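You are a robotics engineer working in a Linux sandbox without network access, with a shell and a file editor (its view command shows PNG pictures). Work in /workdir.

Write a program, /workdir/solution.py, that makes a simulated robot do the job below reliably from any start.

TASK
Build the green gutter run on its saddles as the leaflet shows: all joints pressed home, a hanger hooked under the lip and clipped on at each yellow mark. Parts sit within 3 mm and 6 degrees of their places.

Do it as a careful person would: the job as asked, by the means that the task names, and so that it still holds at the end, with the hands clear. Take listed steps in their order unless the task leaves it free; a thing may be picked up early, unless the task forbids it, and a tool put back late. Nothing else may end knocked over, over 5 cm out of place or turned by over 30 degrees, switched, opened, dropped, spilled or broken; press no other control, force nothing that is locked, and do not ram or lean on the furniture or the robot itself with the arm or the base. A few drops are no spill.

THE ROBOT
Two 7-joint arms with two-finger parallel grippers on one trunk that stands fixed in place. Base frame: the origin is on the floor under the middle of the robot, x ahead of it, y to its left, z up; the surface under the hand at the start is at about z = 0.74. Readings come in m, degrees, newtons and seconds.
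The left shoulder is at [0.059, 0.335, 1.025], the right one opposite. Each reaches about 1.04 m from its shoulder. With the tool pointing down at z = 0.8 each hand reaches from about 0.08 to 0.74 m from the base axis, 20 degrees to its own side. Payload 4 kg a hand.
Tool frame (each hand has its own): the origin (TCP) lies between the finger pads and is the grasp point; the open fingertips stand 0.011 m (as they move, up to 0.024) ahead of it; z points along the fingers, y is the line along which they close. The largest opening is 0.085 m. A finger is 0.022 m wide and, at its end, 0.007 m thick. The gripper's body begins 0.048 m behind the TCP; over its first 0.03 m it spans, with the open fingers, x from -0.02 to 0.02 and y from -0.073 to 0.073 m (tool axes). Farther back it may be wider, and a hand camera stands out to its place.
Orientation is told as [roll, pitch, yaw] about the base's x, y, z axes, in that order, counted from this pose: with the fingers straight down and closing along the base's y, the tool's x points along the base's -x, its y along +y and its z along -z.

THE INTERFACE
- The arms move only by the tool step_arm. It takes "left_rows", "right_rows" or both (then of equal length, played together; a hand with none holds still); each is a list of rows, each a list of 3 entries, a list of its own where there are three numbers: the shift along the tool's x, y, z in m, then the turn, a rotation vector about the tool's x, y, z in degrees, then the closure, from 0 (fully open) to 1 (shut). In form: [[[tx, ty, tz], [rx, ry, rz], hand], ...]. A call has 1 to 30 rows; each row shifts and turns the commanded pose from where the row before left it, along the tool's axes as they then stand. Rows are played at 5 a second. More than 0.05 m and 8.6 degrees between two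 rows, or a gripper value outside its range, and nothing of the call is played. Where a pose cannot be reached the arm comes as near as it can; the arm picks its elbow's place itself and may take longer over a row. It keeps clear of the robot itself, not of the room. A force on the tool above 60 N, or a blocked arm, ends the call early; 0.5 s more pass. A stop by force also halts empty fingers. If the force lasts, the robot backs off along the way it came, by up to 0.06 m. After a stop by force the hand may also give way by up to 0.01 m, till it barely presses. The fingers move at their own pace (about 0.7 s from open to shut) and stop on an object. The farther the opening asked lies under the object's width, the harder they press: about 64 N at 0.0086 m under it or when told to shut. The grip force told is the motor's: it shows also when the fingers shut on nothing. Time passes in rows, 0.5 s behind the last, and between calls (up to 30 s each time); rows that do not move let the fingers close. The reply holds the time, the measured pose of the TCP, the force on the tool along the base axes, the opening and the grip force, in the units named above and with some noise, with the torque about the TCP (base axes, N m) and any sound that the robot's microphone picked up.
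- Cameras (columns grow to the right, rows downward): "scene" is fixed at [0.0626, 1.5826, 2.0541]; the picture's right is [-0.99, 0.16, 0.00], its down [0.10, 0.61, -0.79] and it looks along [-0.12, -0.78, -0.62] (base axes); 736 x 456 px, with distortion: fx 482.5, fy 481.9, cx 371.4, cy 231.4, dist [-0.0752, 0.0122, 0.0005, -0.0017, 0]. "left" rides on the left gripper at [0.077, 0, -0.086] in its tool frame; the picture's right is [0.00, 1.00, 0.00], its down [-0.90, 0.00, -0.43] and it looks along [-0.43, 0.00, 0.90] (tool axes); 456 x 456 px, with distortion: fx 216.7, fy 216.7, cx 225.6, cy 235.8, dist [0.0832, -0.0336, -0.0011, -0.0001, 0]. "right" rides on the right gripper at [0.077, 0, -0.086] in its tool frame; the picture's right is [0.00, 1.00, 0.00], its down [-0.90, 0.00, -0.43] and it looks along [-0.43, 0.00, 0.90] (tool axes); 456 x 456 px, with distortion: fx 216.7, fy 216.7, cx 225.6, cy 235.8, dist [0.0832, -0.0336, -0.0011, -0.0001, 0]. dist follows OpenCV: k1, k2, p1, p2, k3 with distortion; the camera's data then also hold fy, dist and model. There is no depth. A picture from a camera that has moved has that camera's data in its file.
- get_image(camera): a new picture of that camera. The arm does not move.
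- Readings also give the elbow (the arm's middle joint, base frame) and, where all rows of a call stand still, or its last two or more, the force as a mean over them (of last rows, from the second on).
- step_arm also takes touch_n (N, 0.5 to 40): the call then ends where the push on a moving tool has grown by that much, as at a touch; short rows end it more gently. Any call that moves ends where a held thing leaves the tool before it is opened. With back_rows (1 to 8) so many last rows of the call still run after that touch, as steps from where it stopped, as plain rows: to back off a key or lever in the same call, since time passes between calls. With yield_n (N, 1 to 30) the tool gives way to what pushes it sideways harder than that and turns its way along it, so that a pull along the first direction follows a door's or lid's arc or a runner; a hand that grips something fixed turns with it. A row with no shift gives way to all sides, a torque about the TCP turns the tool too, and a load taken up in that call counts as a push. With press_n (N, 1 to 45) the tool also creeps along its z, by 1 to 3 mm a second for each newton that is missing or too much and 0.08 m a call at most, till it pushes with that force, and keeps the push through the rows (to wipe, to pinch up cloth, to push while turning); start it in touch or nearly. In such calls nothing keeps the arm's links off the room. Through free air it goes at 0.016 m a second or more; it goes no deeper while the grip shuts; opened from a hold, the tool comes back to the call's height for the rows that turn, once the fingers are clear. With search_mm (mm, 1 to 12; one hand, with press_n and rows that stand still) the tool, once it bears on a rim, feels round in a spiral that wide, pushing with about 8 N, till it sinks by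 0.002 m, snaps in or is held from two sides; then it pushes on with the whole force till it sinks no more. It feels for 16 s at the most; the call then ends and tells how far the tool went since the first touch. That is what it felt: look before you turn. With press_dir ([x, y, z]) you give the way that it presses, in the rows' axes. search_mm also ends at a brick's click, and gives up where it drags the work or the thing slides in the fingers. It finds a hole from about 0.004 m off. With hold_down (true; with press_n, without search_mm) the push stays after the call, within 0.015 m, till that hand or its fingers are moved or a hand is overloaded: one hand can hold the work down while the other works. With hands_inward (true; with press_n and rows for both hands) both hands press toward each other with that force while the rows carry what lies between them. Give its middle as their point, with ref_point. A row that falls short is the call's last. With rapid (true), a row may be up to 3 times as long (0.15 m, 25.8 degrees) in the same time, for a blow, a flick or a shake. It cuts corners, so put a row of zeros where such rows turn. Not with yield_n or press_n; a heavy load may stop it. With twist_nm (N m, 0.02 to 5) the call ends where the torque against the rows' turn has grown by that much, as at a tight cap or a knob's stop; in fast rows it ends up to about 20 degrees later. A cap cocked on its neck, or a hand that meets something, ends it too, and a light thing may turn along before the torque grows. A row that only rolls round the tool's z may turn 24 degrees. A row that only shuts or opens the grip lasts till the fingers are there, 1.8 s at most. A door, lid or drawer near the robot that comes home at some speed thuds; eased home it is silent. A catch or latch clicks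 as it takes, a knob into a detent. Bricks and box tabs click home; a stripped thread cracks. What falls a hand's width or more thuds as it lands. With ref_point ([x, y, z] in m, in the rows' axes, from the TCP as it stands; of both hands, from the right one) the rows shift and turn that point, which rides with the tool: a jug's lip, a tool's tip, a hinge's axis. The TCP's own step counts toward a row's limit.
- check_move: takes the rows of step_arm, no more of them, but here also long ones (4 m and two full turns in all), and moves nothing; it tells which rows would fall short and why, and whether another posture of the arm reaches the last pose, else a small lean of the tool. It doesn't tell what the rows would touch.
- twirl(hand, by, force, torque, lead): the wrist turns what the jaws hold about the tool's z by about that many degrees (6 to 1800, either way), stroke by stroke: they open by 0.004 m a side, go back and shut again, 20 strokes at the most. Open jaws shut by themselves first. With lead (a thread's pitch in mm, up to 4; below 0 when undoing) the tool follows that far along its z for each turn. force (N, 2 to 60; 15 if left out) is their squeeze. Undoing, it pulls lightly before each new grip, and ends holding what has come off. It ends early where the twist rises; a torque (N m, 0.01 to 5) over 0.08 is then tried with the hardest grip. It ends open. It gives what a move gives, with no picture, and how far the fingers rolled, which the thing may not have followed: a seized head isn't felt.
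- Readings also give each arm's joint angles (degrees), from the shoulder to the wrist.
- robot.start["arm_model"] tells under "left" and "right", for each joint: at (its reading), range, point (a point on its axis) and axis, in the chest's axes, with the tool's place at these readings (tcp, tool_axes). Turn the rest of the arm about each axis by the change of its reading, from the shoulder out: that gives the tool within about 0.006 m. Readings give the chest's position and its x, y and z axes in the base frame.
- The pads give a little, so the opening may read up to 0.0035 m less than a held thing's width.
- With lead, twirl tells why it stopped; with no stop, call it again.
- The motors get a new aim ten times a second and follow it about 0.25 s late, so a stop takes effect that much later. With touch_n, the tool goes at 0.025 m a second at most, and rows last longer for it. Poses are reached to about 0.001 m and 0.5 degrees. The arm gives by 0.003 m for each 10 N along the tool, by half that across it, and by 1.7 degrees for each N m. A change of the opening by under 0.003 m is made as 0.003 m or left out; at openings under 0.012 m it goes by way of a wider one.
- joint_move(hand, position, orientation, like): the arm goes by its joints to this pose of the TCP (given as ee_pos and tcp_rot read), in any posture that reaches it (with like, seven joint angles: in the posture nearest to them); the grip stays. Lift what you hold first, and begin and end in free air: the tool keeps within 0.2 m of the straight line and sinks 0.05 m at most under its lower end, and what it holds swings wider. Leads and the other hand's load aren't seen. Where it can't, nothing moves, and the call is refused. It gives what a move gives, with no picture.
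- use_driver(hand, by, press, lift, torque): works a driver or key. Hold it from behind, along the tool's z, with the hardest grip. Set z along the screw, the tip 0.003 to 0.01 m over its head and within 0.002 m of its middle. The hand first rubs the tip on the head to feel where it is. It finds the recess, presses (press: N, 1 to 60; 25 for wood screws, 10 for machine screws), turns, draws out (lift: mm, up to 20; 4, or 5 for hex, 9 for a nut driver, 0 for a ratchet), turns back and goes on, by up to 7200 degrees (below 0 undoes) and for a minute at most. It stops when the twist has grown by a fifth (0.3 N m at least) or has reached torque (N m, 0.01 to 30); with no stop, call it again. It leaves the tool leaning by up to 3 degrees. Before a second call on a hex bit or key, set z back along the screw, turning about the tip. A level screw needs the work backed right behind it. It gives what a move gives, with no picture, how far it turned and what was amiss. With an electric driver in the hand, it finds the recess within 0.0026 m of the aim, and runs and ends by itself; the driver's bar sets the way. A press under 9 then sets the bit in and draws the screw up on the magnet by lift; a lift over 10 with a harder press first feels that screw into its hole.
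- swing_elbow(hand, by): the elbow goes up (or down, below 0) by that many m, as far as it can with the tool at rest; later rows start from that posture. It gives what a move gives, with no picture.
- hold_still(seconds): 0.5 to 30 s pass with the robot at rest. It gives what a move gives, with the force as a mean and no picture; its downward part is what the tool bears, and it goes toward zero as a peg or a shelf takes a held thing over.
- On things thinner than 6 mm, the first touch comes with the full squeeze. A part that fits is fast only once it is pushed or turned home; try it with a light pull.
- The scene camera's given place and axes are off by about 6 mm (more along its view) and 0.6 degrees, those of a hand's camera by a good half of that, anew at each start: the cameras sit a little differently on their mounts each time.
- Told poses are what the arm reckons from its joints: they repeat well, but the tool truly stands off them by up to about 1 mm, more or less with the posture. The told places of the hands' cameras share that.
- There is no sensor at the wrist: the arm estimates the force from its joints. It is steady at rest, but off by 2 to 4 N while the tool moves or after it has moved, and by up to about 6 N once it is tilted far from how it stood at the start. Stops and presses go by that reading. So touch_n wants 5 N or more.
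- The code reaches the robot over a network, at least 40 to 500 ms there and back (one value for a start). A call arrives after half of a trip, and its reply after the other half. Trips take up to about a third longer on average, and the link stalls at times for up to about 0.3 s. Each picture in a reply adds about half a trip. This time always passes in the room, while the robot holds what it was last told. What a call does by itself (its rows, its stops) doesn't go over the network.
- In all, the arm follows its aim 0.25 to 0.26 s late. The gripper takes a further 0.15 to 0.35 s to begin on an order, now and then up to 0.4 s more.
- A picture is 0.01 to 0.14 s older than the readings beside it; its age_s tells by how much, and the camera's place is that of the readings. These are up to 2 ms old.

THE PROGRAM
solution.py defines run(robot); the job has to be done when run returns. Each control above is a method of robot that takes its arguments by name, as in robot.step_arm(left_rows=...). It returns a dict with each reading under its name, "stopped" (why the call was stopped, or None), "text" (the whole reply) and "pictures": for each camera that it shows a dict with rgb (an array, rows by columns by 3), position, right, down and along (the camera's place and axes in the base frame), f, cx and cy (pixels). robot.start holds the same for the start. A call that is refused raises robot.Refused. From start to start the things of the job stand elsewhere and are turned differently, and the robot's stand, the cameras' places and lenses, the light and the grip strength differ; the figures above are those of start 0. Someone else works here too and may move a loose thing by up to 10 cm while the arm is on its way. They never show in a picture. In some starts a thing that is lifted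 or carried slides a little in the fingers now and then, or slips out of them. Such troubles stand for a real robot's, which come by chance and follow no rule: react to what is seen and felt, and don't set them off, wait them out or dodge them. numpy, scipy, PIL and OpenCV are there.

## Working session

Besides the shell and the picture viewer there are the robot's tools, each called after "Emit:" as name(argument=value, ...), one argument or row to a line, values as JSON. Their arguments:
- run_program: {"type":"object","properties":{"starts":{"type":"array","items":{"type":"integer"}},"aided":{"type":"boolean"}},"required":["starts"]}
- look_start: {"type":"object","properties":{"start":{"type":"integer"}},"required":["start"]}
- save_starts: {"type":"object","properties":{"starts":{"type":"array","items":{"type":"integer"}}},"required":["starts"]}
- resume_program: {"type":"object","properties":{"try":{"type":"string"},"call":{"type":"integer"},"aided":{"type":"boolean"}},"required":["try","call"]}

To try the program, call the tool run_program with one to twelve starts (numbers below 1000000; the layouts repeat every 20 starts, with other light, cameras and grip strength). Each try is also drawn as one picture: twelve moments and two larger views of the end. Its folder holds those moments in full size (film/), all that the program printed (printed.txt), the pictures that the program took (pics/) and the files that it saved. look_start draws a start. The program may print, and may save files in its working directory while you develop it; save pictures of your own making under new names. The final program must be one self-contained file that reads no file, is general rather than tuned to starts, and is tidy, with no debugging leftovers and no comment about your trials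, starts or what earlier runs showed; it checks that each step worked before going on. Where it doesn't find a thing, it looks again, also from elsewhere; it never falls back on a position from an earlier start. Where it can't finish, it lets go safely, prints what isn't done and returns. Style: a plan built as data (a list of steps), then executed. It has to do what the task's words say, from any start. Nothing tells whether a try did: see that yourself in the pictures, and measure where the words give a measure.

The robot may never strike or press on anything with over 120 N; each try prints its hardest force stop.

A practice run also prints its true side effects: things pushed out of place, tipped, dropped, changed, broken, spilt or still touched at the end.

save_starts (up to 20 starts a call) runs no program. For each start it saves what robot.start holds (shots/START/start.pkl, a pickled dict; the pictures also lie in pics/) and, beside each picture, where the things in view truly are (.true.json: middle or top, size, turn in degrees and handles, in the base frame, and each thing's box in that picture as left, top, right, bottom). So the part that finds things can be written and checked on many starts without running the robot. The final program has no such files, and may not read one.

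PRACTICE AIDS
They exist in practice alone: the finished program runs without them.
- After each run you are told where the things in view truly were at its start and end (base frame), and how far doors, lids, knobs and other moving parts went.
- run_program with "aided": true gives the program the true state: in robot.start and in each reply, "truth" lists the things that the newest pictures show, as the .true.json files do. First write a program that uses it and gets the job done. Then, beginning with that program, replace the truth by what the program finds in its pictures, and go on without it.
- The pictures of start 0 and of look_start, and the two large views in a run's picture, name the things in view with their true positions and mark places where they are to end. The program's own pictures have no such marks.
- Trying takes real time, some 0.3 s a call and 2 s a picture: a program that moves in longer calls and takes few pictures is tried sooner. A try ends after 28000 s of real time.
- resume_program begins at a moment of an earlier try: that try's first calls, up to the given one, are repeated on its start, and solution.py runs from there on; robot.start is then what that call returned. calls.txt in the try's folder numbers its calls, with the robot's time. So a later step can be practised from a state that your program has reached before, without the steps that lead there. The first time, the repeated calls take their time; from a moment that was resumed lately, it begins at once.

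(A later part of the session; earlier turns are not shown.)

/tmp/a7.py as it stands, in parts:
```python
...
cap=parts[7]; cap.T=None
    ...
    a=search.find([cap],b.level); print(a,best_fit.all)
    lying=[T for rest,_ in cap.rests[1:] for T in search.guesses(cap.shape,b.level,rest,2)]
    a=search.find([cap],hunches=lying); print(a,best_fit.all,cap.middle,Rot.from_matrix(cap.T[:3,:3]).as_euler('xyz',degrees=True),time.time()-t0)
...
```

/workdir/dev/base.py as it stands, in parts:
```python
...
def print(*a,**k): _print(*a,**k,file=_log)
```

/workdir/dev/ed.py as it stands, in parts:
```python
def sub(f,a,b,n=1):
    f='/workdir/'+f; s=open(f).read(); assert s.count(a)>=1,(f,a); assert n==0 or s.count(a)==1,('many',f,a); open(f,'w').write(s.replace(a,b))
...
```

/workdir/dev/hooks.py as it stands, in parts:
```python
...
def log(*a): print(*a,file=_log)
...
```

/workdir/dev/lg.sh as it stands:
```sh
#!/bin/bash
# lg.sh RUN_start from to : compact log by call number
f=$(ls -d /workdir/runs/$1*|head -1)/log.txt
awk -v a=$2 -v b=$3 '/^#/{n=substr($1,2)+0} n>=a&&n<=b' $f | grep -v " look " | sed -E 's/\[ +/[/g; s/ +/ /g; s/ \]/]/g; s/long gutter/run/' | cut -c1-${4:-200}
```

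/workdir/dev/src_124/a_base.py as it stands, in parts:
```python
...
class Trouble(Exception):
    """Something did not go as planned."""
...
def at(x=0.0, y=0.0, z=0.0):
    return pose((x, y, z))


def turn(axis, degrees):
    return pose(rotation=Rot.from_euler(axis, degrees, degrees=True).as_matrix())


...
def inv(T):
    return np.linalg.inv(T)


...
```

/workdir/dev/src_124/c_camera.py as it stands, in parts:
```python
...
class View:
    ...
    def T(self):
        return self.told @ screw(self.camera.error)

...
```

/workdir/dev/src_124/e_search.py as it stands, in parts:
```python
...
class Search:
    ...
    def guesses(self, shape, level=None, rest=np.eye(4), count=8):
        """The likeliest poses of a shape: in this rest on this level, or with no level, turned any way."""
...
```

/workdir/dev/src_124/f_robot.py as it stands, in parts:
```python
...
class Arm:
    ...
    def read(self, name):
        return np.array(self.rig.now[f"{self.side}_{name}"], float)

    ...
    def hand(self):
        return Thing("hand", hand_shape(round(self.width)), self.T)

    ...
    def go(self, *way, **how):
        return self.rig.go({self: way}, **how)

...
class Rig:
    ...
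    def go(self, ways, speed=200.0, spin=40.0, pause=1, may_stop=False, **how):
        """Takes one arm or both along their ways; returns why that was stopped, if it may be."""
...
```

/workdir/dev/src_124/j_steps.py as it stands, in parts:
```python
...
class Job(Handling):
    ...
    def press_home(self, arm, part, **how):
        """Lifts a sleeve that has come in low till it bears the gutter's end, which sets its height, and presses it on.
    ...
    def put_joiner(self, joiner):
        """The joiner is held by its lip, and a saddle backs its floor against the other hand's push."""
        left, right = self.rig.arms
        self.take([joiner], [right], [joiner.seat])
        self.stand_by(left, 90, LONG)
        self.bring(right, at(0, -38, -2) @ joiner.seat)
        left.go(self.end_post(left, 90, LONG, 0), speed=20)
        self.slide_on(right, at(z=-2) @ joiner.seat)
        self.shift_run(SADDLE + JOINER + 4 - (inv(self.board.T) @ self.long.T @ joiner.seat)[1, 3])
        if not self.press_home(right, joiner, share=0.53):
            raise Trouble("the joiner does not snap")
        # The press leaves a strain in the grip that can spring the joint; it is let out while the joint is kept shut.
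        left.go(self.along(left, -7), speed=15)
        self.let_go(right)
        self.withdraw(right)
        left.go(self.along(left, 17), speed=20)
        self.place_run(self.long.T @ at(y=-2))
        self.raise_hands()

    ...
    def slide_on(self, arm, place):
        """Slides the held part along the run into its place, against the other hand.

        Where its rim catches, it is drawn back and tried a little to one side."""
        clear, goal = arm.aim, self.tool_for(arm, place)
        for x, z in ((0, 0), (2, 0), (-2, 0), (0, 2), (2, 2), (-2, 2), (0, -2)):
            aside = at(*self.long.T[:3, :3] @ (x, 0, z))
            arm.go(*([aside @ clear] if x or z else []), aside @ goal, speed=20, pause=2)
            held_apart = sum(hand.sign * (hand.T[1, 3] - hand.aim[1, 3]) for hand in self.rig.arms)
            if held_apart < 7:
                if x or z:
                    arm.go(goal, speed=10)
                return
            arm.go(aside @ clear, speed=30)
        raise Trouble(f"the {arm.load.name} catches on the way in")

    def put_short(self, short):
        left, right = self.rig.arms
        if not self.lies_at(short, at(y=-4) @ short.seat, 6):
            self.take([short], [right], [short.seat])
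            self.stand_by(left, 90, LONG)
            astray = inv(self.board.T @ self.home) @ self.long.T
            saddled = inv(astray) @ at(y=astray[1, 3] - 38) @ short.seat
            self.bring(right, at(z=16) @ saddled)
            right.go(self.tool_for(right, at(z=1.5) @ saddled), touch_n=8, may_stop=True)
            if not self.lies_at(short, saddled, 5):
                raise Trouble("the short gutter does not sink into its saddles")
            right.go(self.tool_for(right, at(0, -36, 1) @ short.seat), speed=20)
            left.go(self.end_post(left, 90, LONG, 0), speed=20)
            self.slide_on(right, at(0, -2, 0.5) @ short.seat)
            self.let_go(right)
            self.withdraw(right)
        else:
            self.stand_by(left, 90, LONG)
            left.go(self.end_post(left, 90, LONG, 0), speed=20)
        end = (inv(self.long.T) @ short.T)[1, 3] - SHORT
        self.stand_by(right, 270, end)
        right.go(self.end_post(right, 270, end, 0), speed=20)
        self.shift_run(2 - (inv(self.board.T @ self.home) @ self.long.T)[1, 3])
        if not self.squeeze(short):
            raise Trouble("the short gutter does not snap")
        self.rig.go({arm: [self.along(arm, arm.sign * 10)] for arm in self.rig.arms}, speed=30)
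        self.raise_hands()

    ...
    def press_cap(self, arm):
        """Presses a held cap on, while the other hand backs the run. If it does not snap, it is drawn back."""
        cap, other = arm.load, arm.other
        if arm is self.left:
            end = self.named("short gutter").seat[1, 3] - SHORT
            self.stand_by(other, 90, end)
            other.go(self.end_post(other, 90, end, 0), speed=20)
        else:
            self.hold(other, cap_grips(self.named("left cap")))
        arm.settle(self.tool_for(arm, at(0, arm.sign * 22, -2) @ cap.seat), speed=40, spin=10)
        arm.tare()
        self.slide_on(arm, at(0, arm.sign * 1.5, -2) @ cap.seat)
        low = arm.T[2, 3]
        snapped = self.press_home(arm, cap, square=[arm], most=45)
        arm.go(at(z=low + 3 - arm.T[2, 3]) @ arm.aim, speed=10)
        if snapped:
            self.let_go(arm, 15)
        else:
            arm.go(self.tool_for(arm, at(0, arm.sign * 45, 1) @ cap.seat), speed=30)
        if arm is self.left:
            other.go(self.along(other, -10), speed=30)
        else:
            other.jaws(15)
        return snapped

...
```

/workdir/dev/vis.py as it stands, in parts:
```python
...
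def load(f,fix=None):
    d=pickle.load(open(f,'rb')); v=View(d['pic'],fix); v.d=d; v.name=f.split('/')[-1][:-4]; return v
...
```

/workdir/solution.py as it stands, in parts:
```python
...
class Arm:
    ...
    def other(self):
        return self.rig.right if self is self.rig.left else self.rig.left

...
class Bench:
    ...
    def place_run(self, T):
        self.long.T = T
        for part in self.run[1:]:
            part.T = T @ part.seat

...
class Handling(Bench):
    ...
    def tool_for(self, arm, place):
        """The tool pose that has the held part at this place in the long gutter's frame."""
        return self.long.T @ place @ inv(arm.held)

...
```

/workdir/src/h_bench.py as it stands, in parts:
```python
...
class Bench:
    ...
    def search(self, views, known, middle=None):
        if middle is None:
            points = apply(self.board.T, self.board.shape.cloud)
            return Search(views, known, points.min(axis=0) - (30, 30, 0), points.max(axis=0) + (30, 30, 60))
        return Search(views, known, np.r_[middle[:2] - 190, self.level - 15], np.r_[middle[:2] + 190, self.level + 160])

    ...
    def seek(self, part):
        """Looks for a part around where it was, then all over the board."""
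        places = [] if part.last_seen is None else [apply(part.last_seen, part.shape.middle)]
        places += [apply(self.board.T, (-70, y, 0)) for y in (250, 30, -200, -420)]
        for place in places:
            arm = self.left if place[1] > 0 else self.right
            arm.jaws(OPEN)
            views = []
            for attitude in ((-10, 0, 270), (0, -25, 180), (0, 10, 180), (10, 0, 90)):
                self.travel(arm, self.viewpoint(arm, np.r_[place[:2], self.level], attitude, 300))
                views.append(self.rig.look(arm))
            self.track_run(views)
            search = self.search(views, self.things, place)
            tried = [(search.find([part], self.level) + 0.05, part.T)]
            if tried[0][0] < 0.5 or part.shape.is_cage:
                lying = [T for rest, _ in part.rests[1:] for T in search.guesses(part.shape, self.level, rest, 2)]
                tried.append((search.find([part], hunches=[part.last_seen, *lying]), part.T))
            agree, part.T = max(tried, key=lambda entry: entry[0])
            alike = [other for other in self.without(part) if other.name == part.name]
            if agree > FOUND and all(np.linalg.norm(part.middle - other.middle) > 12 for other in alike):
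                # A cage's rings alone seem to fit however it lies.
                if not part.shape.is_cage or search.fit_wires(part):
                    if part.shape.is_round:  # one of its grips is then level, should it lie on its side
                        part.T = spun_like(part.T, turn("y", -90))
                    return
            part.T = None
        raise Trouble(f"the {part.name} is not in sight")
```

View /tmp/m.png

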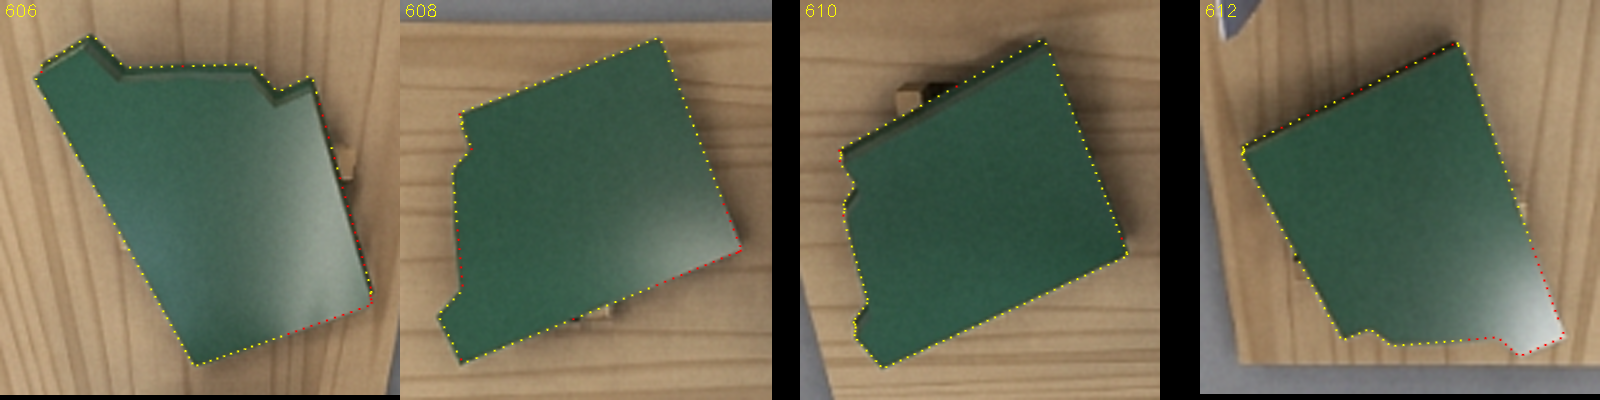

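```bash
cd /workdir; python3 - <<'E'
exec(open('dev/ed.py').read())
sub('src/h_bench.py',"""                lying = [T for rest, _ in part.rests[1:] for T in search.guesses(part.shape, self.level, rest, 2)]
""","""                rests = [rest for rest, _ in part.rests[1:]]
                rests.append(turn("x", 180) @ rests[0])  # overturned, as it may fall but is never laid
                lying = [T for rest in rests for T in search.guesses(part.shape, self.level, rest, 2)]
""")
sub('src/j_steps.py',"""        self.slide_on(right, at(z=-2) @ joiner.seat)
""","""        if not self.slide_on(right, at(z=-2) @ joiner.seat):
            raise Trouble("the joiner catches on the way in")
""")
sub('src/j_steps.py',"""        \"\"\"Slides the held part along the run into its place, against the other hand.
""","""        \"\"\"Slides the held part along the run into its place, against the other hand. Returns whether it went in.
""")
sub('src/j_steps.py',"""                    arm.go(goal, speed=10)
                return
            arm.go(aside @ clear, speed=30)
        raise Trouble(f"the {arm.load.name} catches on the way in")
""","""                    arm.go(goal, speed=10)
                return True
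            arm.go(aside @ clear, speed=30)
        return False
""")
sub('src/j_steps.py',"""            self.slide_on(right, at(0, -2, 0.5) @ short.seat)
""","""            if not self.slide_on(right, at(0, -2, 0.5) @ short.seat):
                raise Trouble("the short gutter catches on the way in")
""")
sub('src/j_steps.py',"""        self.slide_on(arm, at(0, arm.sign * 1.5, -2) @ cap.seat)
        low = arm.T[2, 3]
        snapped = self.press_home(arm, cap, square=[arm], most=45)
""","""        entered = self.slide_on(arm, at(0, arm.sign * 1.5, -2) @ cap.seat)
        low = arm.T[2, 3]
        snapped = entered and self.press_home(arm, cap, square=[arm], most=45)
""")
E
sed -i 's/lying=\[T for rest,_ in cap.rests\[1:\] for T/lying=[T for rest in (cap.rests[1][0],turn("x",180)@cap.rests[1][0]) for T/; /for g in search.guesses/d' /tmp/a7.py; python3 /tmp/a7.py
cat > /tmp/x1.py <<'E'
def prepare(job,todo):
    d=pickle.load(open('/workdir/runs/127_start530/s999.pkl','rb'))
    for a,c in zip(job.rig.arms,d['cams']): a.camera.error,a.camera.wood=c
    f=Job.sight_across; n=[0]
    def g(self,arm):
        f(self,arm); n[0]+=1
        if n[0]==1:
            log('FORCED offset'); arm.held=inv(arm.T)@at(x=-5.5)@arm.load.T
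    Job.sight_across=g
E
dev/mkres.sh 126_start530 631 4 /tmp/x1.py
```

```text
run 0.7348117563950795
0.06730388204971335 [0.03, 0.03, 0.03, 0.02, 0.07, 0.05, 0.02, 0.01]
0.7385922738601219 [0.2, 0.32, 0.74] [539.74 366.35 773.91] [ 97.92   7.65 -65.75] 11.570343732833862
run 0.7380937688736441
0.06772435929627883 [0.07, 0.05, 0.03, 0.02, 0.03, 0.03, 0.03, 0.02]
0.7433092763241718 [0.32, 0.19, 0.74] [539.74 366.55 774.1 ] [ 97.94   7.71 -65.76] 9.651590824127197
run 0.680918476241978
0.052745167345457374 [0.04, 0.05, 0.05, 0.05, 0.05, 0.03, 0.04, 0.05]
0.8241823299364532 [0.19, 0.38, 0.82] [546.05 314.3  771.61] [102.64   3.    -5.39] 11.557641983032227
run 0.6860106864493072
0.09098337282805202 [0.09, 0.03, 0.05, 0.05, 0.06, 0.05]
0.7363002402163918 [0.74] [509.2  353.78 781.97] [-89.35   0.31  29.5 ] 10.922302007675171
```

Emit:
resume_program(
  try="126_start530",
  call=631,
  aided=true,
)

```text
start 530: the program ran to its end; ended at 1695 s after 204 calls; force stops 0; side effects: none; picture: runs/128_start530/film.png
truly, at the start (base frame, m): long green gutter middle [0.521, 0.1, 0.833], turned -90.0 degrees; hidden hanger middle [0.357, 0.09, 0.773], turned -90.0 degrees; hidden hanger middle [0.357, 0.015, 0.773], turned -90.0 degrees; hidden hanger middle [0.337, -0.061, 0.773], turned -113.0 degrees; wire leaf strainer middle [0.502, 0.423, 0.789], turned -177.0 degrees; green slip joiner middle [0.357, -0.156, 0.799], turned 0.0 degrees; short green gutter middle [0.357, -0.33, 0.797], turned 0.0 degrees; green left-hand end cap middle [0.522, 0.367, 0.8], turned -180.0 degrees; green right-hand end cap middle [0.522, -0.365, 0.8], turned 0.0 degrees; drop outlet middle [0.34, 0.226, 0.768], turned 133.0 degrees; clip middle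 [0.42, 0.09, 0.774], turned to -6.0 degrees (shut -6.0, open 25.0); clip middle [0.396, -0.085, 0.774], turned to -6.0 degrees (shut -6.0, open 25.0); gutter kit board middle [0.45, 0.0, 0.768], turned -90.0 degrees; gutter leaflet middle [0.858, 0.217, 0.873], turned -109.0 degrees
truly, at the end (base frame, m): long green gutter middle [0.521, 0.099, 0.833], turned -90.0 degrees; hidden hanger middle [0.524, 0.214, 0.871], turned -90.0 degrees; hidden hanger middle [0.523, 0.025, 0.871], turned -90.0 degrees; hidden hanger middle [0.523, -0.167, 0.87], turned -90.0 degrees; wire leaf strainer middle [0.371, 0.014, 0.78], turned 91.0 degrees; green slip joiner middle [0.521, -0.062, 0.831], turned 0.0 degrees; short green gutter middle [0.521, -0.158, 0.833], turned 0.0 degrees; green left-hand end cap middle [0.521, 0.255, 0.831], turned 180.0 degrees; green right-hand end cap middle [0.52, -0.249, 0.831], turned 0.0 degrees; drop outlet middle [0.542, 0.119, 0.777], turned 114.0 degrees; clip middle [0.587, 0.214, 0.872], turned to -3.9 degrees (shut -6.0, open 25.0); clip middle [0.587, -0.167, 0.871], turned to -1.6 degrees (shut -6.0, open 25.0); clip middle [0.587, 0.025, 0.872], turned to -3.9 degrees (shut -6.0, open 25.0); gutter kit board middle [0.45, 0.0, 0.768], turned -90.0 degrees; orange crew t-shirt middle [0.783, -0.303, 0.784], its own corners (two of the hem, then the upper outer ends) [[0.877, -0.295, 0.743], [0.773, -0.322, 0.742], [0.864, -0.174, 0.752], [0.852, -0.362, 0.741]], the middle of its top edge [0.673, -0.271, 0.744], 12% lying open; gutter leaflet middle [0.858, 0.217, 0.873], turned -109.0 degrees
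truly, parts that move: clip turns from -6 (shut) to 25 (open) degrees: -6 at the start, -6 to -6 on the way, -6 at the end; clip turns from -6 (shut) to 25 (open) degrees: -6 at the start, -6 to -6 on the way, -6 at the end; clip turns from -6 (shut) to 25 (open) degrees: -6 at the start, -6 to -1.5 on the way, -1.6 at the end; clip turns from -6 (shut) to 25 (open) degrees: -6 at the start, -6 to -6 on the way, -6 at the end; clip turns from -6 (shut) to 25 (open) degrees: -6 at the start, -6 to -6 on the way, -6 at the end; clip turns from -6 (shut) to 25 (open) degrees: -6 at the start, -6 to -6 on the way, -6 at the end; clip turns from -6 (shut) to 25 (open) degrees: -6 at the start, -6 to -6 on the way, -6 at the end; clip turns from -6 (shut) to 25 (open) degrees: -6 at the start, -6 to -6 on the way, -6 at the end
press on the left cap: the left cap is not seen in the hand
the gutter run is built
```

```bash
cd /workdir; python3 - <<'E'
import pickle,glob
fs=sorted(glob.glob('/workdir/runs/128_start530/v*.pkl'))
for f in fs[:40]:
    d=pickle.load(open(f,'rb')); s=[u['centre'] for u in d['truth'] or [] if 'strainer' in u['name']]
    if s: print(f[-8:-4],s,end='; ')
    if s and f>fs[5]: break
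print()
d=pickle.load(open(sorted(glob.glob('/workdir/runs/126_start530/v63*.pkl'))[0],'rb')); print([u['centre'] for u in d['truth'] if 'strainer' in u['name']])
E
dev/lg.sh 128_start530 631 740 175 | grep -v "^#.*F\[0 0 0\]" | head -120
```

```text
v634 [[0.371, 0.014, 0.78]]; v642 [[0.371, 0.014, 0.78]]; v644 [[0.371, 0.014, 0.78]]; v696 [[0.371, 0.014, 0.78]]; v709 [[0.371, 0.014, 0.78]]; v710 [[0.371, 0.014, 0.78]]; v712 [[0.371, 0.014, 0.78]]; 
[[0.545, 0.122, 0.81]]
#632 [1325] L[13.2 21.2 107.9][-0. -10.1 180.5] F[1 -1 -1] w84.7 d5.0 
#633 [1328] L[-46.5 318.1 103.6][-29.9 -0.2 180.4] F[2 0 2] w84.7 d4.7 
 fit 0.60 n96 left cap [2.9 264.9 10.6] [-2. -0.1 -0.] moved[-0.1 -2. 0.] err[0.9 -2.1 -1.4] y180.0 t93
#635 [1330] L[20. 272.6 82.7][-2.1 -0.2 179.8] F[1 0 1] w84.7 d1.0 
#636 [1331] L[20. 272.6 82.7][-2.1 -0.2 179.8] F[1 0 1] w20.1 d0.0 
#638 [1335] L[20. 271.9 37.2][-2.2 -0.2 180.2] F[1 1 0] w20.1 d0.4 
#639 [1336] L[19.9 272.7 37.][-1.9 -0.2 180.1] F[1 2 -1] w2.3 d1.0 
#640 [1341] L[20.1 207.1 66.][0. -0.1 180.4] F[1 0 -2] w2.3 d0.6 
#641 [1344] R[-30.4 78.3 198.5][38.1 0.2 179.9] F[1 3 -2] w85.1 d1.3 
 fit 0.71 n166 run [3.6 0.6 43.6] [0. 0. 0.] moved[-0.4 0.2 0.] err[0.6 -0.4 -1.4] y-90.0 t0
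 best 0.80 n95 [0.8] left cap [3.4 200.5 39.3] [0.8 -0.2 0.4] moved[-0.2 0. -0.3] err[0.4 -0.5 -1.7] y-180.0 t90
FORCED offset
#643 [1349] R[10.3 -380.2 119.8][-0.4 0.1 90.] F[0 -1 0] w85.1 d1.4 
 fit 0.64 n95 run [3.9 -1.2 43.6] [0. 0. 0.1] moved[0.3 -1.8 0.] err[0.9 -2.2 -1.4] y-90.0 t0
#645 [1352] R[11.9 -380.7 23.6][0.4 -0. 90.] F[0 2 2] w85.1 d0.6 
#646 [1354] R[11.6 -380.5 -6.1][0.4 -0. 90.] F[2 1 1] w85.1 d0.7 
#647 [1355] R[12.4 -367.2 -5.8][0.4 -0. 90.] F[0 0 -1] w85.1 d1.2 
#648 [1357] L[25.9 181.1 66.4][0. -0.1 180.3] F[1 1 -1] w2.3 d1.0 
#649 [1358] L[26. 183.3 66.3][0. 0.5 179.9] F[2 1 -2] w2.3 d1.3 
#650 [1360] L[25.8 162.5 66.3][-0.1 0.6 179.8] F[0 -1 1] w2.3 d1.0 
#651 [1361] L[26.2 162.7 71.][-0.1 0.6 179.9] F[0 -1 0] w2.3 d1.2 
--- squeeze ['left cap'] real 1254
#652 [1362] L[26.3 161.8 70.7][0.2 -0.1 180.] F[-1 3 -1] w2.3 d4.3 R[12.2 -365.7 -6.][0.5 0. 90.2] F[-1 -3 -2] w85.1 d1.6 
#653 [1364] L[26.4 161.6 70.8][0.5 0. 180.1] F[-2 8 -1] w2.3 d8.1 R[12.2 -365.3 -6.2][0.7 0.1 90.6] F[-1 -9 -1] w85.1 d5.2 
#654 [1365] L[26.5 161.6 70.7][0.5 0.2 180.2] F[-3 14 0] w2.3 d11.3 R[11.9 -365.1 -6.2][0.9 0.1 90.6] F[-1 -14 0] w85.1 d8.2 
#655 [1366] L[26.5 161.6 70.7][0.3 0.1 180.3] F[-1 17 -1] w2.3 d13.7 R[11.9 -365. -6.2][1. 0.1 90.6] F[-1 -16 0] w85.1 d10.5 
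#656 [1368] L[26.5 161.6 70.8][0.4 0.1 180.2] F[-1 21 -1] w2.3 d16.9 R[11.9 -364.9 -6.3][1.2 0.1 90.6] F[-2 -21 1] w85.1 d13.6 
#657 [1369] L[26.5 161.5 70.7][0.6 0.1 180.3] F[-2 26 0] w2.3 d19.8 R[11.9 -364.8 -6.3][1.3 0.1 90.5] F[-2 -25 1] w85.1 d16.5 
#658 [1370] L[26.6 161.6 70.7][0.4 0.1 180.3] F[-3 28 0] w2.3 d22.4 R[11.9 -364.7 -6.3][1.4 0.1 90.5] F[-2 -29 1] w85.1 d18.9 
#659 [1372] L[26.6 161.5 70.7][0.5 0.1 180.3] F[-2 32 0] w2.3 d25.5 R[11.9 -364.6 -6.4][1.5 0.1 90.5] F[-2 -33 2] w85.1 d22.0 
#660 [1373] L[26.7 161.6 70.7][0.4 0.1 180.1] F[-2 33 1] w2.3 d28.6 R[11.9 -364.3 -6.3][1.6 0.1 90.5] F[-2 -37 2] w85.1 d24.7 
#661 [1374] L[26.6 164.7 71.1][1.1 0.1 179.9] F[1 35 0] w2.3 d35.7 R[11.8 -360.7 -6.3][1.6 0.1 90.4] F[-5 -37 1] w85.1 d25.1 
#662 [1376] L[26.9 169. 71.][1.5 0.1 179.8] F[0 -1 1] w2.3 d44.0 R[11.2 -357.7 -6.6][2.2 0.1 90.6] F[2 0 -2] w85.1 d26.1 stopped in row 4 (left hand): the arm was blocked; the
#663 [1377] L[26.7 168.3 71.1][1.5 0.1 179.8] F[1 0 0] w2.3 d0.7 R[11.4 -357.9 -6.3][1.7 0. 90.6] F[0 -2 -2] w85.1 d0.4 
#664 [1378] L[26.7 168.4 75.3][1.5 0.1 179.7] F[-1 0 1] w2.3 d0.7 
--- squeeze ['left cap'] real 1297
#665 [1380] L[26.7 168.2 75.3][1.7 0.1 179.8] F[-2 3 1] w2.3 d2.1 R[11.2 -357.8 -6.4][1.9 0. 90.7] F[-1 -6 -2] w85.1 d3.0 
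#666 [1381] L[26.7 168.1 75.3][1.9 0.1 180.] F[-1 8 1] w2.3 d5.3 R[11.4 -357.5 -6.4][2.1 0. 90.7] F[-2 -10 -2] w85.1 d6.0 
#667 [1382] L[26.8 168.1 75.3][1.8 0.1 180.] F[-2 12 2] w2.3 d8.0 R[11.4 -357.4 -6.5][2.2 0. 90.6] F[-1 -14 -2] w85.1 d8.6 
#668 [1384] L[26.8 168. 75.2][2. 0.1 180.] F[-2 16 2] w2.3 d10.9 R[11.4 -357.2 -6.5][2.3 0. 90.6] F[-2 -19 -1] w85.1 d11.4 
#669 [1385] L[26.9 168.1 75.2][1.7 0.1 180.1] F[-3 19 3] w2.7 d13.7 R[11.6 -357.3 -6.5][2.4 0. 90.6] F[-2 -21 -1] w85.1 d14.2 
#670 [1386] L[26.9 168.1 75.2][1.6 0.1 180.] F[-2 24 2] w2.7 d17.2 R[11.6 -357.2 -6.6][2.6 0. 90.6] F[-2 -27 0] w85.1 d17.6 
#671 [1387] L[27. 168. 75.2][1.8 0.1 180.1] F[-3 27 2] w2.7 d19.7 R[11.6 -357.1 -6.6][2.7 0. 90.6] F[-4 -30 0] w85.1 d20.1 
#672 [1388] L[27. 168. 75.2][2. 0.1 180.] F[-2 30 2] w2.7 d22.6 R[11.7 -356.9 -6.6][2.8 0. 90.6] F[-4 -35 1] w85.1 d22.8 
#673 [1390] L[27.1 168. 75.2][2. 0.1 179.9] F[-2 34 2] w2.7 d25.8 R[11.7 -356.4 -6.7][3. 0. 90.5] F[-4 -39 1] w85.1 d25.6 
#674 [1391] L[27. 170. 75.6][2.4 0.1 179.7] F[-1 35 0] w2.7 d31.1 R[11.7 -354.2 -6.7][3.1 0. 90.5] F[-5 -39 2] w85.1 d26.6 
#675 [1393] L[27. 175.9 76.3][3.1 0.1 179.7] F[0 1 0] w2.3 d41.0 R[11.9 -348.5 -6.6][4. -0.1 90.6] F[0 0 -1] w85.1 d24.9 stopped in row 4 (left hand): the arm was blocked; the
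#676 [1394] L[27.2 175. 76.3][3.1 0.1 179.7] F[0 1 0] w2.3 d0.9 R[11.6 -349.9 -6.7][3.1 0. 90.6] F[-1 -2 0] w85.1 d1.4 
#677 [1396] L[26.8 175.1 80.3][3. -0.1 179.6] F[-2 0 -2] w2.3 d1.0 
--- squeeze ['left cap'] real 1338
#678 [1397] L[26.9 175.1 80.7][3.2 -0. 179.8] F[-2 4 -2] w2.3 d1.9 R[11.5 -349.6 -6.5][3.3 0.1 90.6] F[-1 -5 1] w85.1 d3.8 
#679 [1398] L[27. 175.1 80.5][3.4 -0. 179.8] F[-3 8 -2] w2.3 d5.0 R[11.3 -349.2 -6.4][3.4 0.1 90.5] F[-1 -9 1] w85.1 d6.5 
#680 [1399] L[27.2 174.9 81.][3.4 0.2 179.9] F[-2 12 -2] w2.3 d7.8 R[11.3 -349.1 -6.3][3.5 0.2 90.5] F[-2 -12 2] w85.1 d9.4 
#681 [1401] L[27.1 174.9 80.9][3.3 0.2 180.] F[-2 16 -1] w2.3 d11.1 R[11.4 -348.9 -6.4][3.7 0.1 90.5] F[-3 -17 2] w85.1 d12.5 
#682 [1402] L[27. 174.9 80.8][3.6 -0. 179.9] F[-3 20 -1] w2.3 d14.2 R[11.5 -348.8 -6.5][3.7 0. 90.5] F[-3 -22 2] w85.1 d15.5 
#683 [1403] L[27.1 175. 80.8][3.1 0.1 179.9] F[-3 25 -1] w2.7 d17.2 R[11.5 -348.7 -6.5][3.9 0. 90.5] F[-3 -26 3] w85.1 d18.3 
#684 [1404] L[27.5 174.6 81.6][3.4 0. 180.] F[-3 29 0] w2.7 d19.2 R[11.3 -348.5 -6.7][4. -0.1 90.4] F[-2 -29 3] w85.1 d20.5 
#685 [1405] L[27.9 174.6 82.1][3.5 0.1 179.8] F[-2 31 1] w2.7 d22.1 R[11.2 -348.3 -6.8][4.1 0. 90.4] F[-3 -33 4] w85.1 d23.2 
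#686 [1407] L[28.2 174.6 82.4][3.9 0.1 179.8] F[-2 35 0] w2.7 d25.4 R[11. -348. -6.9][4.2 -0.1 90.3] F[-4 -38 4] w85.1 d26.2 
#687 [1408] L[28.3 176.4 82.5][3.7 0.1 179.6] F[1 35 1] w2.7 d30.5 R[10.8 -346.1 -7.][4.3 -0.2 90.3] F[-5 -40 3] w85.1 d27.5 
#688 [1410] L[28.8 180.6 83.7][4.6 -0. 179.5] F[-2 0 0] w2.3 d38.7 R[10.7 -342.1 -6.9][5. -0.2 90.3] F[0 -1 -2] w85.1 d27.5 stopped in row 4 (left hand): the arm was blocked; 
#689 [1411] L[28.8 180.5 83.7][4.6 -0. 179.5] F[-2 1 -1] w2.3 d0.1 R[10.8 -342.5 -6.8][4.4 -0.2 90.2] F[1 -2 -3] w85.1 d0.4 
#690 [1414] L[28.9 180.9 69.8][4.6 0.1 179.4] F[-1 2 1] w2.3 d0.6 
#691 [1415] L[26.1 205.1 70.1][-0. 0.1 180.] F[-2 -1 -1] w2.3 d0.6 
#692 [1416] R[10.6 -352.4 -7.][4.3 -0.2 90.2] F[-2 1 -3] w85.1 d0.3 
#693 [1418] R[10.5 -357.5 63.2][4.3 -0.2 90.3] F[0 0 -2] w85.1 d0.4 
#694 [1419] L[26.1 205. 66.6][-0. 0.1 180.] F[-2 0 1] w2.3 d0.4 
#695 [1424] R[-29.2 75.5 198.4][38. 0.1 180.2] F[0 1 -2] w85.1 d1.1 
 fit 0.10 n170 run [3.8 -0.9 43.6] [0. 0. -0.1] moved[-0.1 0.3 0.] err[0.8 -21.9 -1.4] y-90.0 t0
 best 0.24 n77 [0.2, 0.16, 0.12, 0.2, 0.24] left cap [3.7 199.1 8.8] [-0.2 -1.4 0.] moved[0.3 0. -31.1] err[-2.3 0.1 -3.2] y-180.0 t90
!!! put_cap Trouble the left cap is not seen in the hand
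--- recover [] real 1397
#697 [1431] L[26. 182.9 66.4][-0.2 0.9 179.9] F[-1 -1 0] w2.3 d0.4 
#698 [1433] L[20.5 207. 66.2][-0.1 0.1 180.4] F[1 -2 0] w2.3 d0.5 
#699 [1435] L[20.9 207.1 137.7][-0.1 0.1 180.4] F[0 0 -1] w2.3 d0.5 R[-29.1 75.2 197.9][38. 0.2 180.1] F[1 1 -2] w85.1 d0.6 
--- put_down ['left'] real 1416
--- set_down ['left'] real 1416
#700 [1439] R[-92.6 -550.6 248.8][0.1 -0.3 179.9] F[-1 0 -1] w85.1 d2.7 
#701 [1441] L[25.7 272.8 91.4][0.3 -0. 179.9] F[-1 0 1] w2.3 d0.7 
#702 [1442] L[26.3 272.5 90.7][0.3 -0. 179.9] F[-1 -1 1] w2.3 d55.8 stopped in row 1 (left hand): the force on the tool changed by as much as was asked; the c 
#703 [1453] L[22.4 269. 69.9][0.7 0.1 179.9] F[0 -1 2] w2.3 d21.4 stopped in row 30 (left hand): it sank and bears again, or is held from two sides; the com 
#704 [1454] L[22.5 269. 69.8][0.7 0.1 179.9] F[0 -1 1] w2.3 d0.1 
#705 [1455] L[22.6 269. 69.9][0.7 0.1 179.9] F[0 -1 1] w20.1 d0.2 
--- centre_run [6] real 1456
--- inspect [] real 1456
#708 [1463] L[-114.5 149.9 166.6][-0.1 -25.1 179.9] F[-1 0 0] w85.1 d0.5 R[-115. -198.6 166.6][-0.2 -24.8 180.1] F[-1 -2 -2] w85.1 d1.3 
#711 [1465] L[-32.6 60.4 199.2][-0. 0. 180.2] F[-2 0 2] w85.1 d0.8 R[-34.5 -340.1 200.1][0.5 0. 180.1] F[0 1 -1] w85.1 d0.8 
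 fit 0.78 n979 board [-69.2 -100.5 -20.6] [0. 0. -0.] moved[1. -0.7 -0.] 
 fit 0.86 n922 run [3.3 -0. 43.6] [0. 0. -0.1] moved[0.7 1.1 -0.] err[1.3 -0. -1.4] y-90.0 t0
=== press on the left cap (state 713)
--- put_cap ['left cap'] real 1463
--- take [] real 1463
--- seek ['left cap'] real 1463
#714 [1470] L[-0.4 268.9 176.6][-9.9 0.2 270.2] F[-1 -1 2] w85.1 d0.5 
#716 [1475] L[-117.9 263.9 140.1][-0. -25. 179.7] F[0 -2 2] w85.1 d0.9 
#718 [1477] L[4.7 262.9 177.][-0.1 10.1 179.7] F[-1 0 1] w85.1 d0.9 
#720 [1482] L[-0.7 258.9 176.1][10.1 -0.1 90.3] F[-1 -1 1] w85.1 d0.7 
 fit 0.68 n550 run [3.5 0.2 43.6] [0. 0. -0.1] moved[0.2 0.2 0.] err[1.5 0.2 -1.4] y-90.0 t0
 best 0.51 n409 [0.51, 0.09, 0.06, 0.49] left cap [1.8 268.2 10.] [-0.7 0.1 -0.2] err[0.8 0.2 -2.] y180.0 t94
#722 [1489] L[-46.8 318.6 98.3][-29.9 0.4 179.9] F[-1 -1 2] w85.1 d0.8 
 fit 0.48 n90 left cap [1.5 267.2 10.] [-0.7 0.1 0.4] moved[-0.4 -1.1 0.] err[0.5 -0.8 -2.] y180.0 t94
#724 [1492] L[18.6 274.3 82.4][-0.9 0.1 180.6] F[0 -1 1] w85.1 d0.5 
#725 [1493] L[18.6 274.3 82.4][-0.9 0.1 180.6] F[0 -1 1] w20.5 d0.0 
#726 [1494] L[18.7 274.2 79.1][-0.5 -0.3 180.6] F[-1 0 0] w20.5 d0.3 
#727 [1497] L[18.3 273.8 36.6][-0.9 0.2 180.1] F[-2 -2 2] w20.5 d0.4 
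#728 [1498] L[18.4 272.9 36.7][-1. 0.1 180.] F[-1 -4 1] w2.3 d0.8 
#729 [1503] L[20.3 206.8 66.4][-0.4 0.3 179.8] F[-1 -1 0] w2.3 d0.5 
#730 [1506] R[-29.6 77.6 195.7][37.7 0. 180.] F[-1 0 -2] w85.1 d2.7 
 fit 0.73 n165 run [3.2 0. 43.6] [0. 0. -0.1] moved[-0.3 -0.2 0.] err[1.2 0. -1.4] y-90.0 t0
 best 0.80 n94 [0.8] left cap [3.9 200.8 39.5] [0.4 -0. -0.2] moved[0.6 -0. -0.2] err[0.9 -0.2 -2.5] y180.0 t90
#732 [1511] R[9.6 -380. 119.2][-0.2 -0.2 89.7] F[0 0 -2] w85.1 d0.3 
 fit 0.76 n94 run [3.7 -1.7 43.6] [0. 0. -0.] moved[0.5 -1.7 0.] err[1.7 -1.7 -1.4] y-90.0 t0
#734 [1513] R[10.4 -381.2 23.5][0.1 0.1 90.2] F[0 -1 -2] w85.1 d0.8 
#735 [1515] R[10.8 -381.4 -5.9][0.2 0.1 90.2] F[0 1 1] w85.1 d0.4 
#736 [1517] R[11.3 -368.5 -6.1][0.1 0.1 90.2] F[0 -2 -2] w85.1 d0.4 
#737 [1518] L[19.4 181.9 66.3][0. 0.7 179.8] F[-1 0 0] w2.3 d0.5 
#738 [1521] L[18.9 161. 67.6][0. 0.3 179.9] F[1 2 1] w2.3 d1.1 
#739 [1522] L[19.2 160.7 70.7][0. 0.2 179.8] F[1 1 -2] w2.3 d0.6 
--- squeeze ['left cap'] real 1521
#740 [1523] L[19. 160.7 71.][0.2 0.2 179.9] F[0 4 -1] w2.3 d2.1 R[11.2 -368. -6.2][0.3 0.1 90.4] F[0 -3 -1] w85.1 d1.6 
```

```bash
cd /workdir; python3 - <<'E'
exec(open('dev/ed.py').read())
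sub('src/j_steps.py',"""        low = arm.T[2, 3]
        snapped = entered and""","""        low, backing = arm.T[2, 3], other.T[1, 3]
        snapped = entered and""")
sub('src/j_steps.py',"""        else:
            arm.go(self.tool_for(arm, at(0, arm.sign * 45, 1) @ cap.seat), speed=30)
""","""        else:
            self.place_run(self.long.T @ at(y=other.T[1, 3] - backing))  # the run has gone along with the hands
            arm.go(self.tool_for(arm, at(0, arm.sign * 45, 1) @ cap.seat), speed=30)
""")
E
./build.sh final; cp solution.py dev/final_129.py; cp -r src dev/src_129; diff dev/final_124.py solution.py; awk 'length>120' solution.py | wc -l; grep -n "log(\|DEV\|open(" solution.py; uptime
```

```text
1137a1138
> # The last two lie far apart across the wood's grain, which tells how far off a camera sits along its view.
1143c1144,1146
<           (((-110, 40), (-25, 0, 90)), ((-90, -400), (-25, 0, 90)))]
---
>           (((-110, 40), (-25, 0, 90)), ((-90, -400), (-25, 0, 90))),
>           (((-170, 130), (0, 0, 90)), ((-170, -320), (0, 0, 90))),
>           (((30, 130), (0, 0, 90)), ((30, -320), (0, 0, 90)))]
1420c1423,1425
<                 lying = [T for rest, _ in part.rests[1:] for T in search.guesses(part.shape, self.level, rest, 2)]
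---
>                 rests = [rest for rest, _ in part.rests[1:]]
>                 rests.append(turn("x", 180) @ rests[0])  # overturned, as it may fall but is never laid
>                 lying = [T for rest in rests for T in search.guesses(part.shape, self.level, rest, 2)]
1896c1901,1902
<         self.slide_on(right, at(z=-2) @ joiner.seat)
---
>         if not self.slide_on(right, at(z=-2) @ joiner.seat):
>             raise Trouble("the joiner catches on the way in")
1914c1920
<         """Slides the held part along the run into its place, against the other hand.
---
>         """Slides the held part along the run into its place, against the other hand. Returns whether it went in.
1925c1931
<                 return
---
>                 return True
1927c1933
<         raise Trouble(f"the {arm.load.name} catches on the way in")
---
>         return False
1942c1948,1949
<             self.slide_on(right, at(0, -2, 0.5) @ short.seat)
---
>             if not self.slide_on(right, at(0, -2, 0.5) @ short.seat):
>                 raise Trouble("the short gutter catches on the way in")
2145,2147c2152,2154
<         self.slide_on(arm, at(0, arm.sign * 1.5, -2) @ cap.seat)
<         low = arm.T[2, 3]
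<         snapped = self.press_home(arm, cap, square=[arm], most=45)
---
>         entered = self.slide_on(arm, at(0, arm.sign * 1.5, -2) @ cap.seat)
>         low, backing = arm.T[2, 3], other.T[1, 3]
>         snapped = entered and self.press_home(arm, cap, square=[arm], most=45)
2151a2159
>             self.place_run(self.long.T @ at(y=other.T[1, 3] - backing))  # the run has gone along with the hands
0
299:        self.raw_tones = np.log(cv2.GaussianBlur(self.rgb, (0, 0), 0.6) + 6) @ TONES
300:        self.blue = np.log(cv2.GaussianBlur(self.rgb[..., 2], (0, 0), 0.6) + 6)  # wood is dark in it, wire light
 02:34:26 up 1 day, 30 min,  0 users,  load average: 0.02, 0.04, 0.16
```

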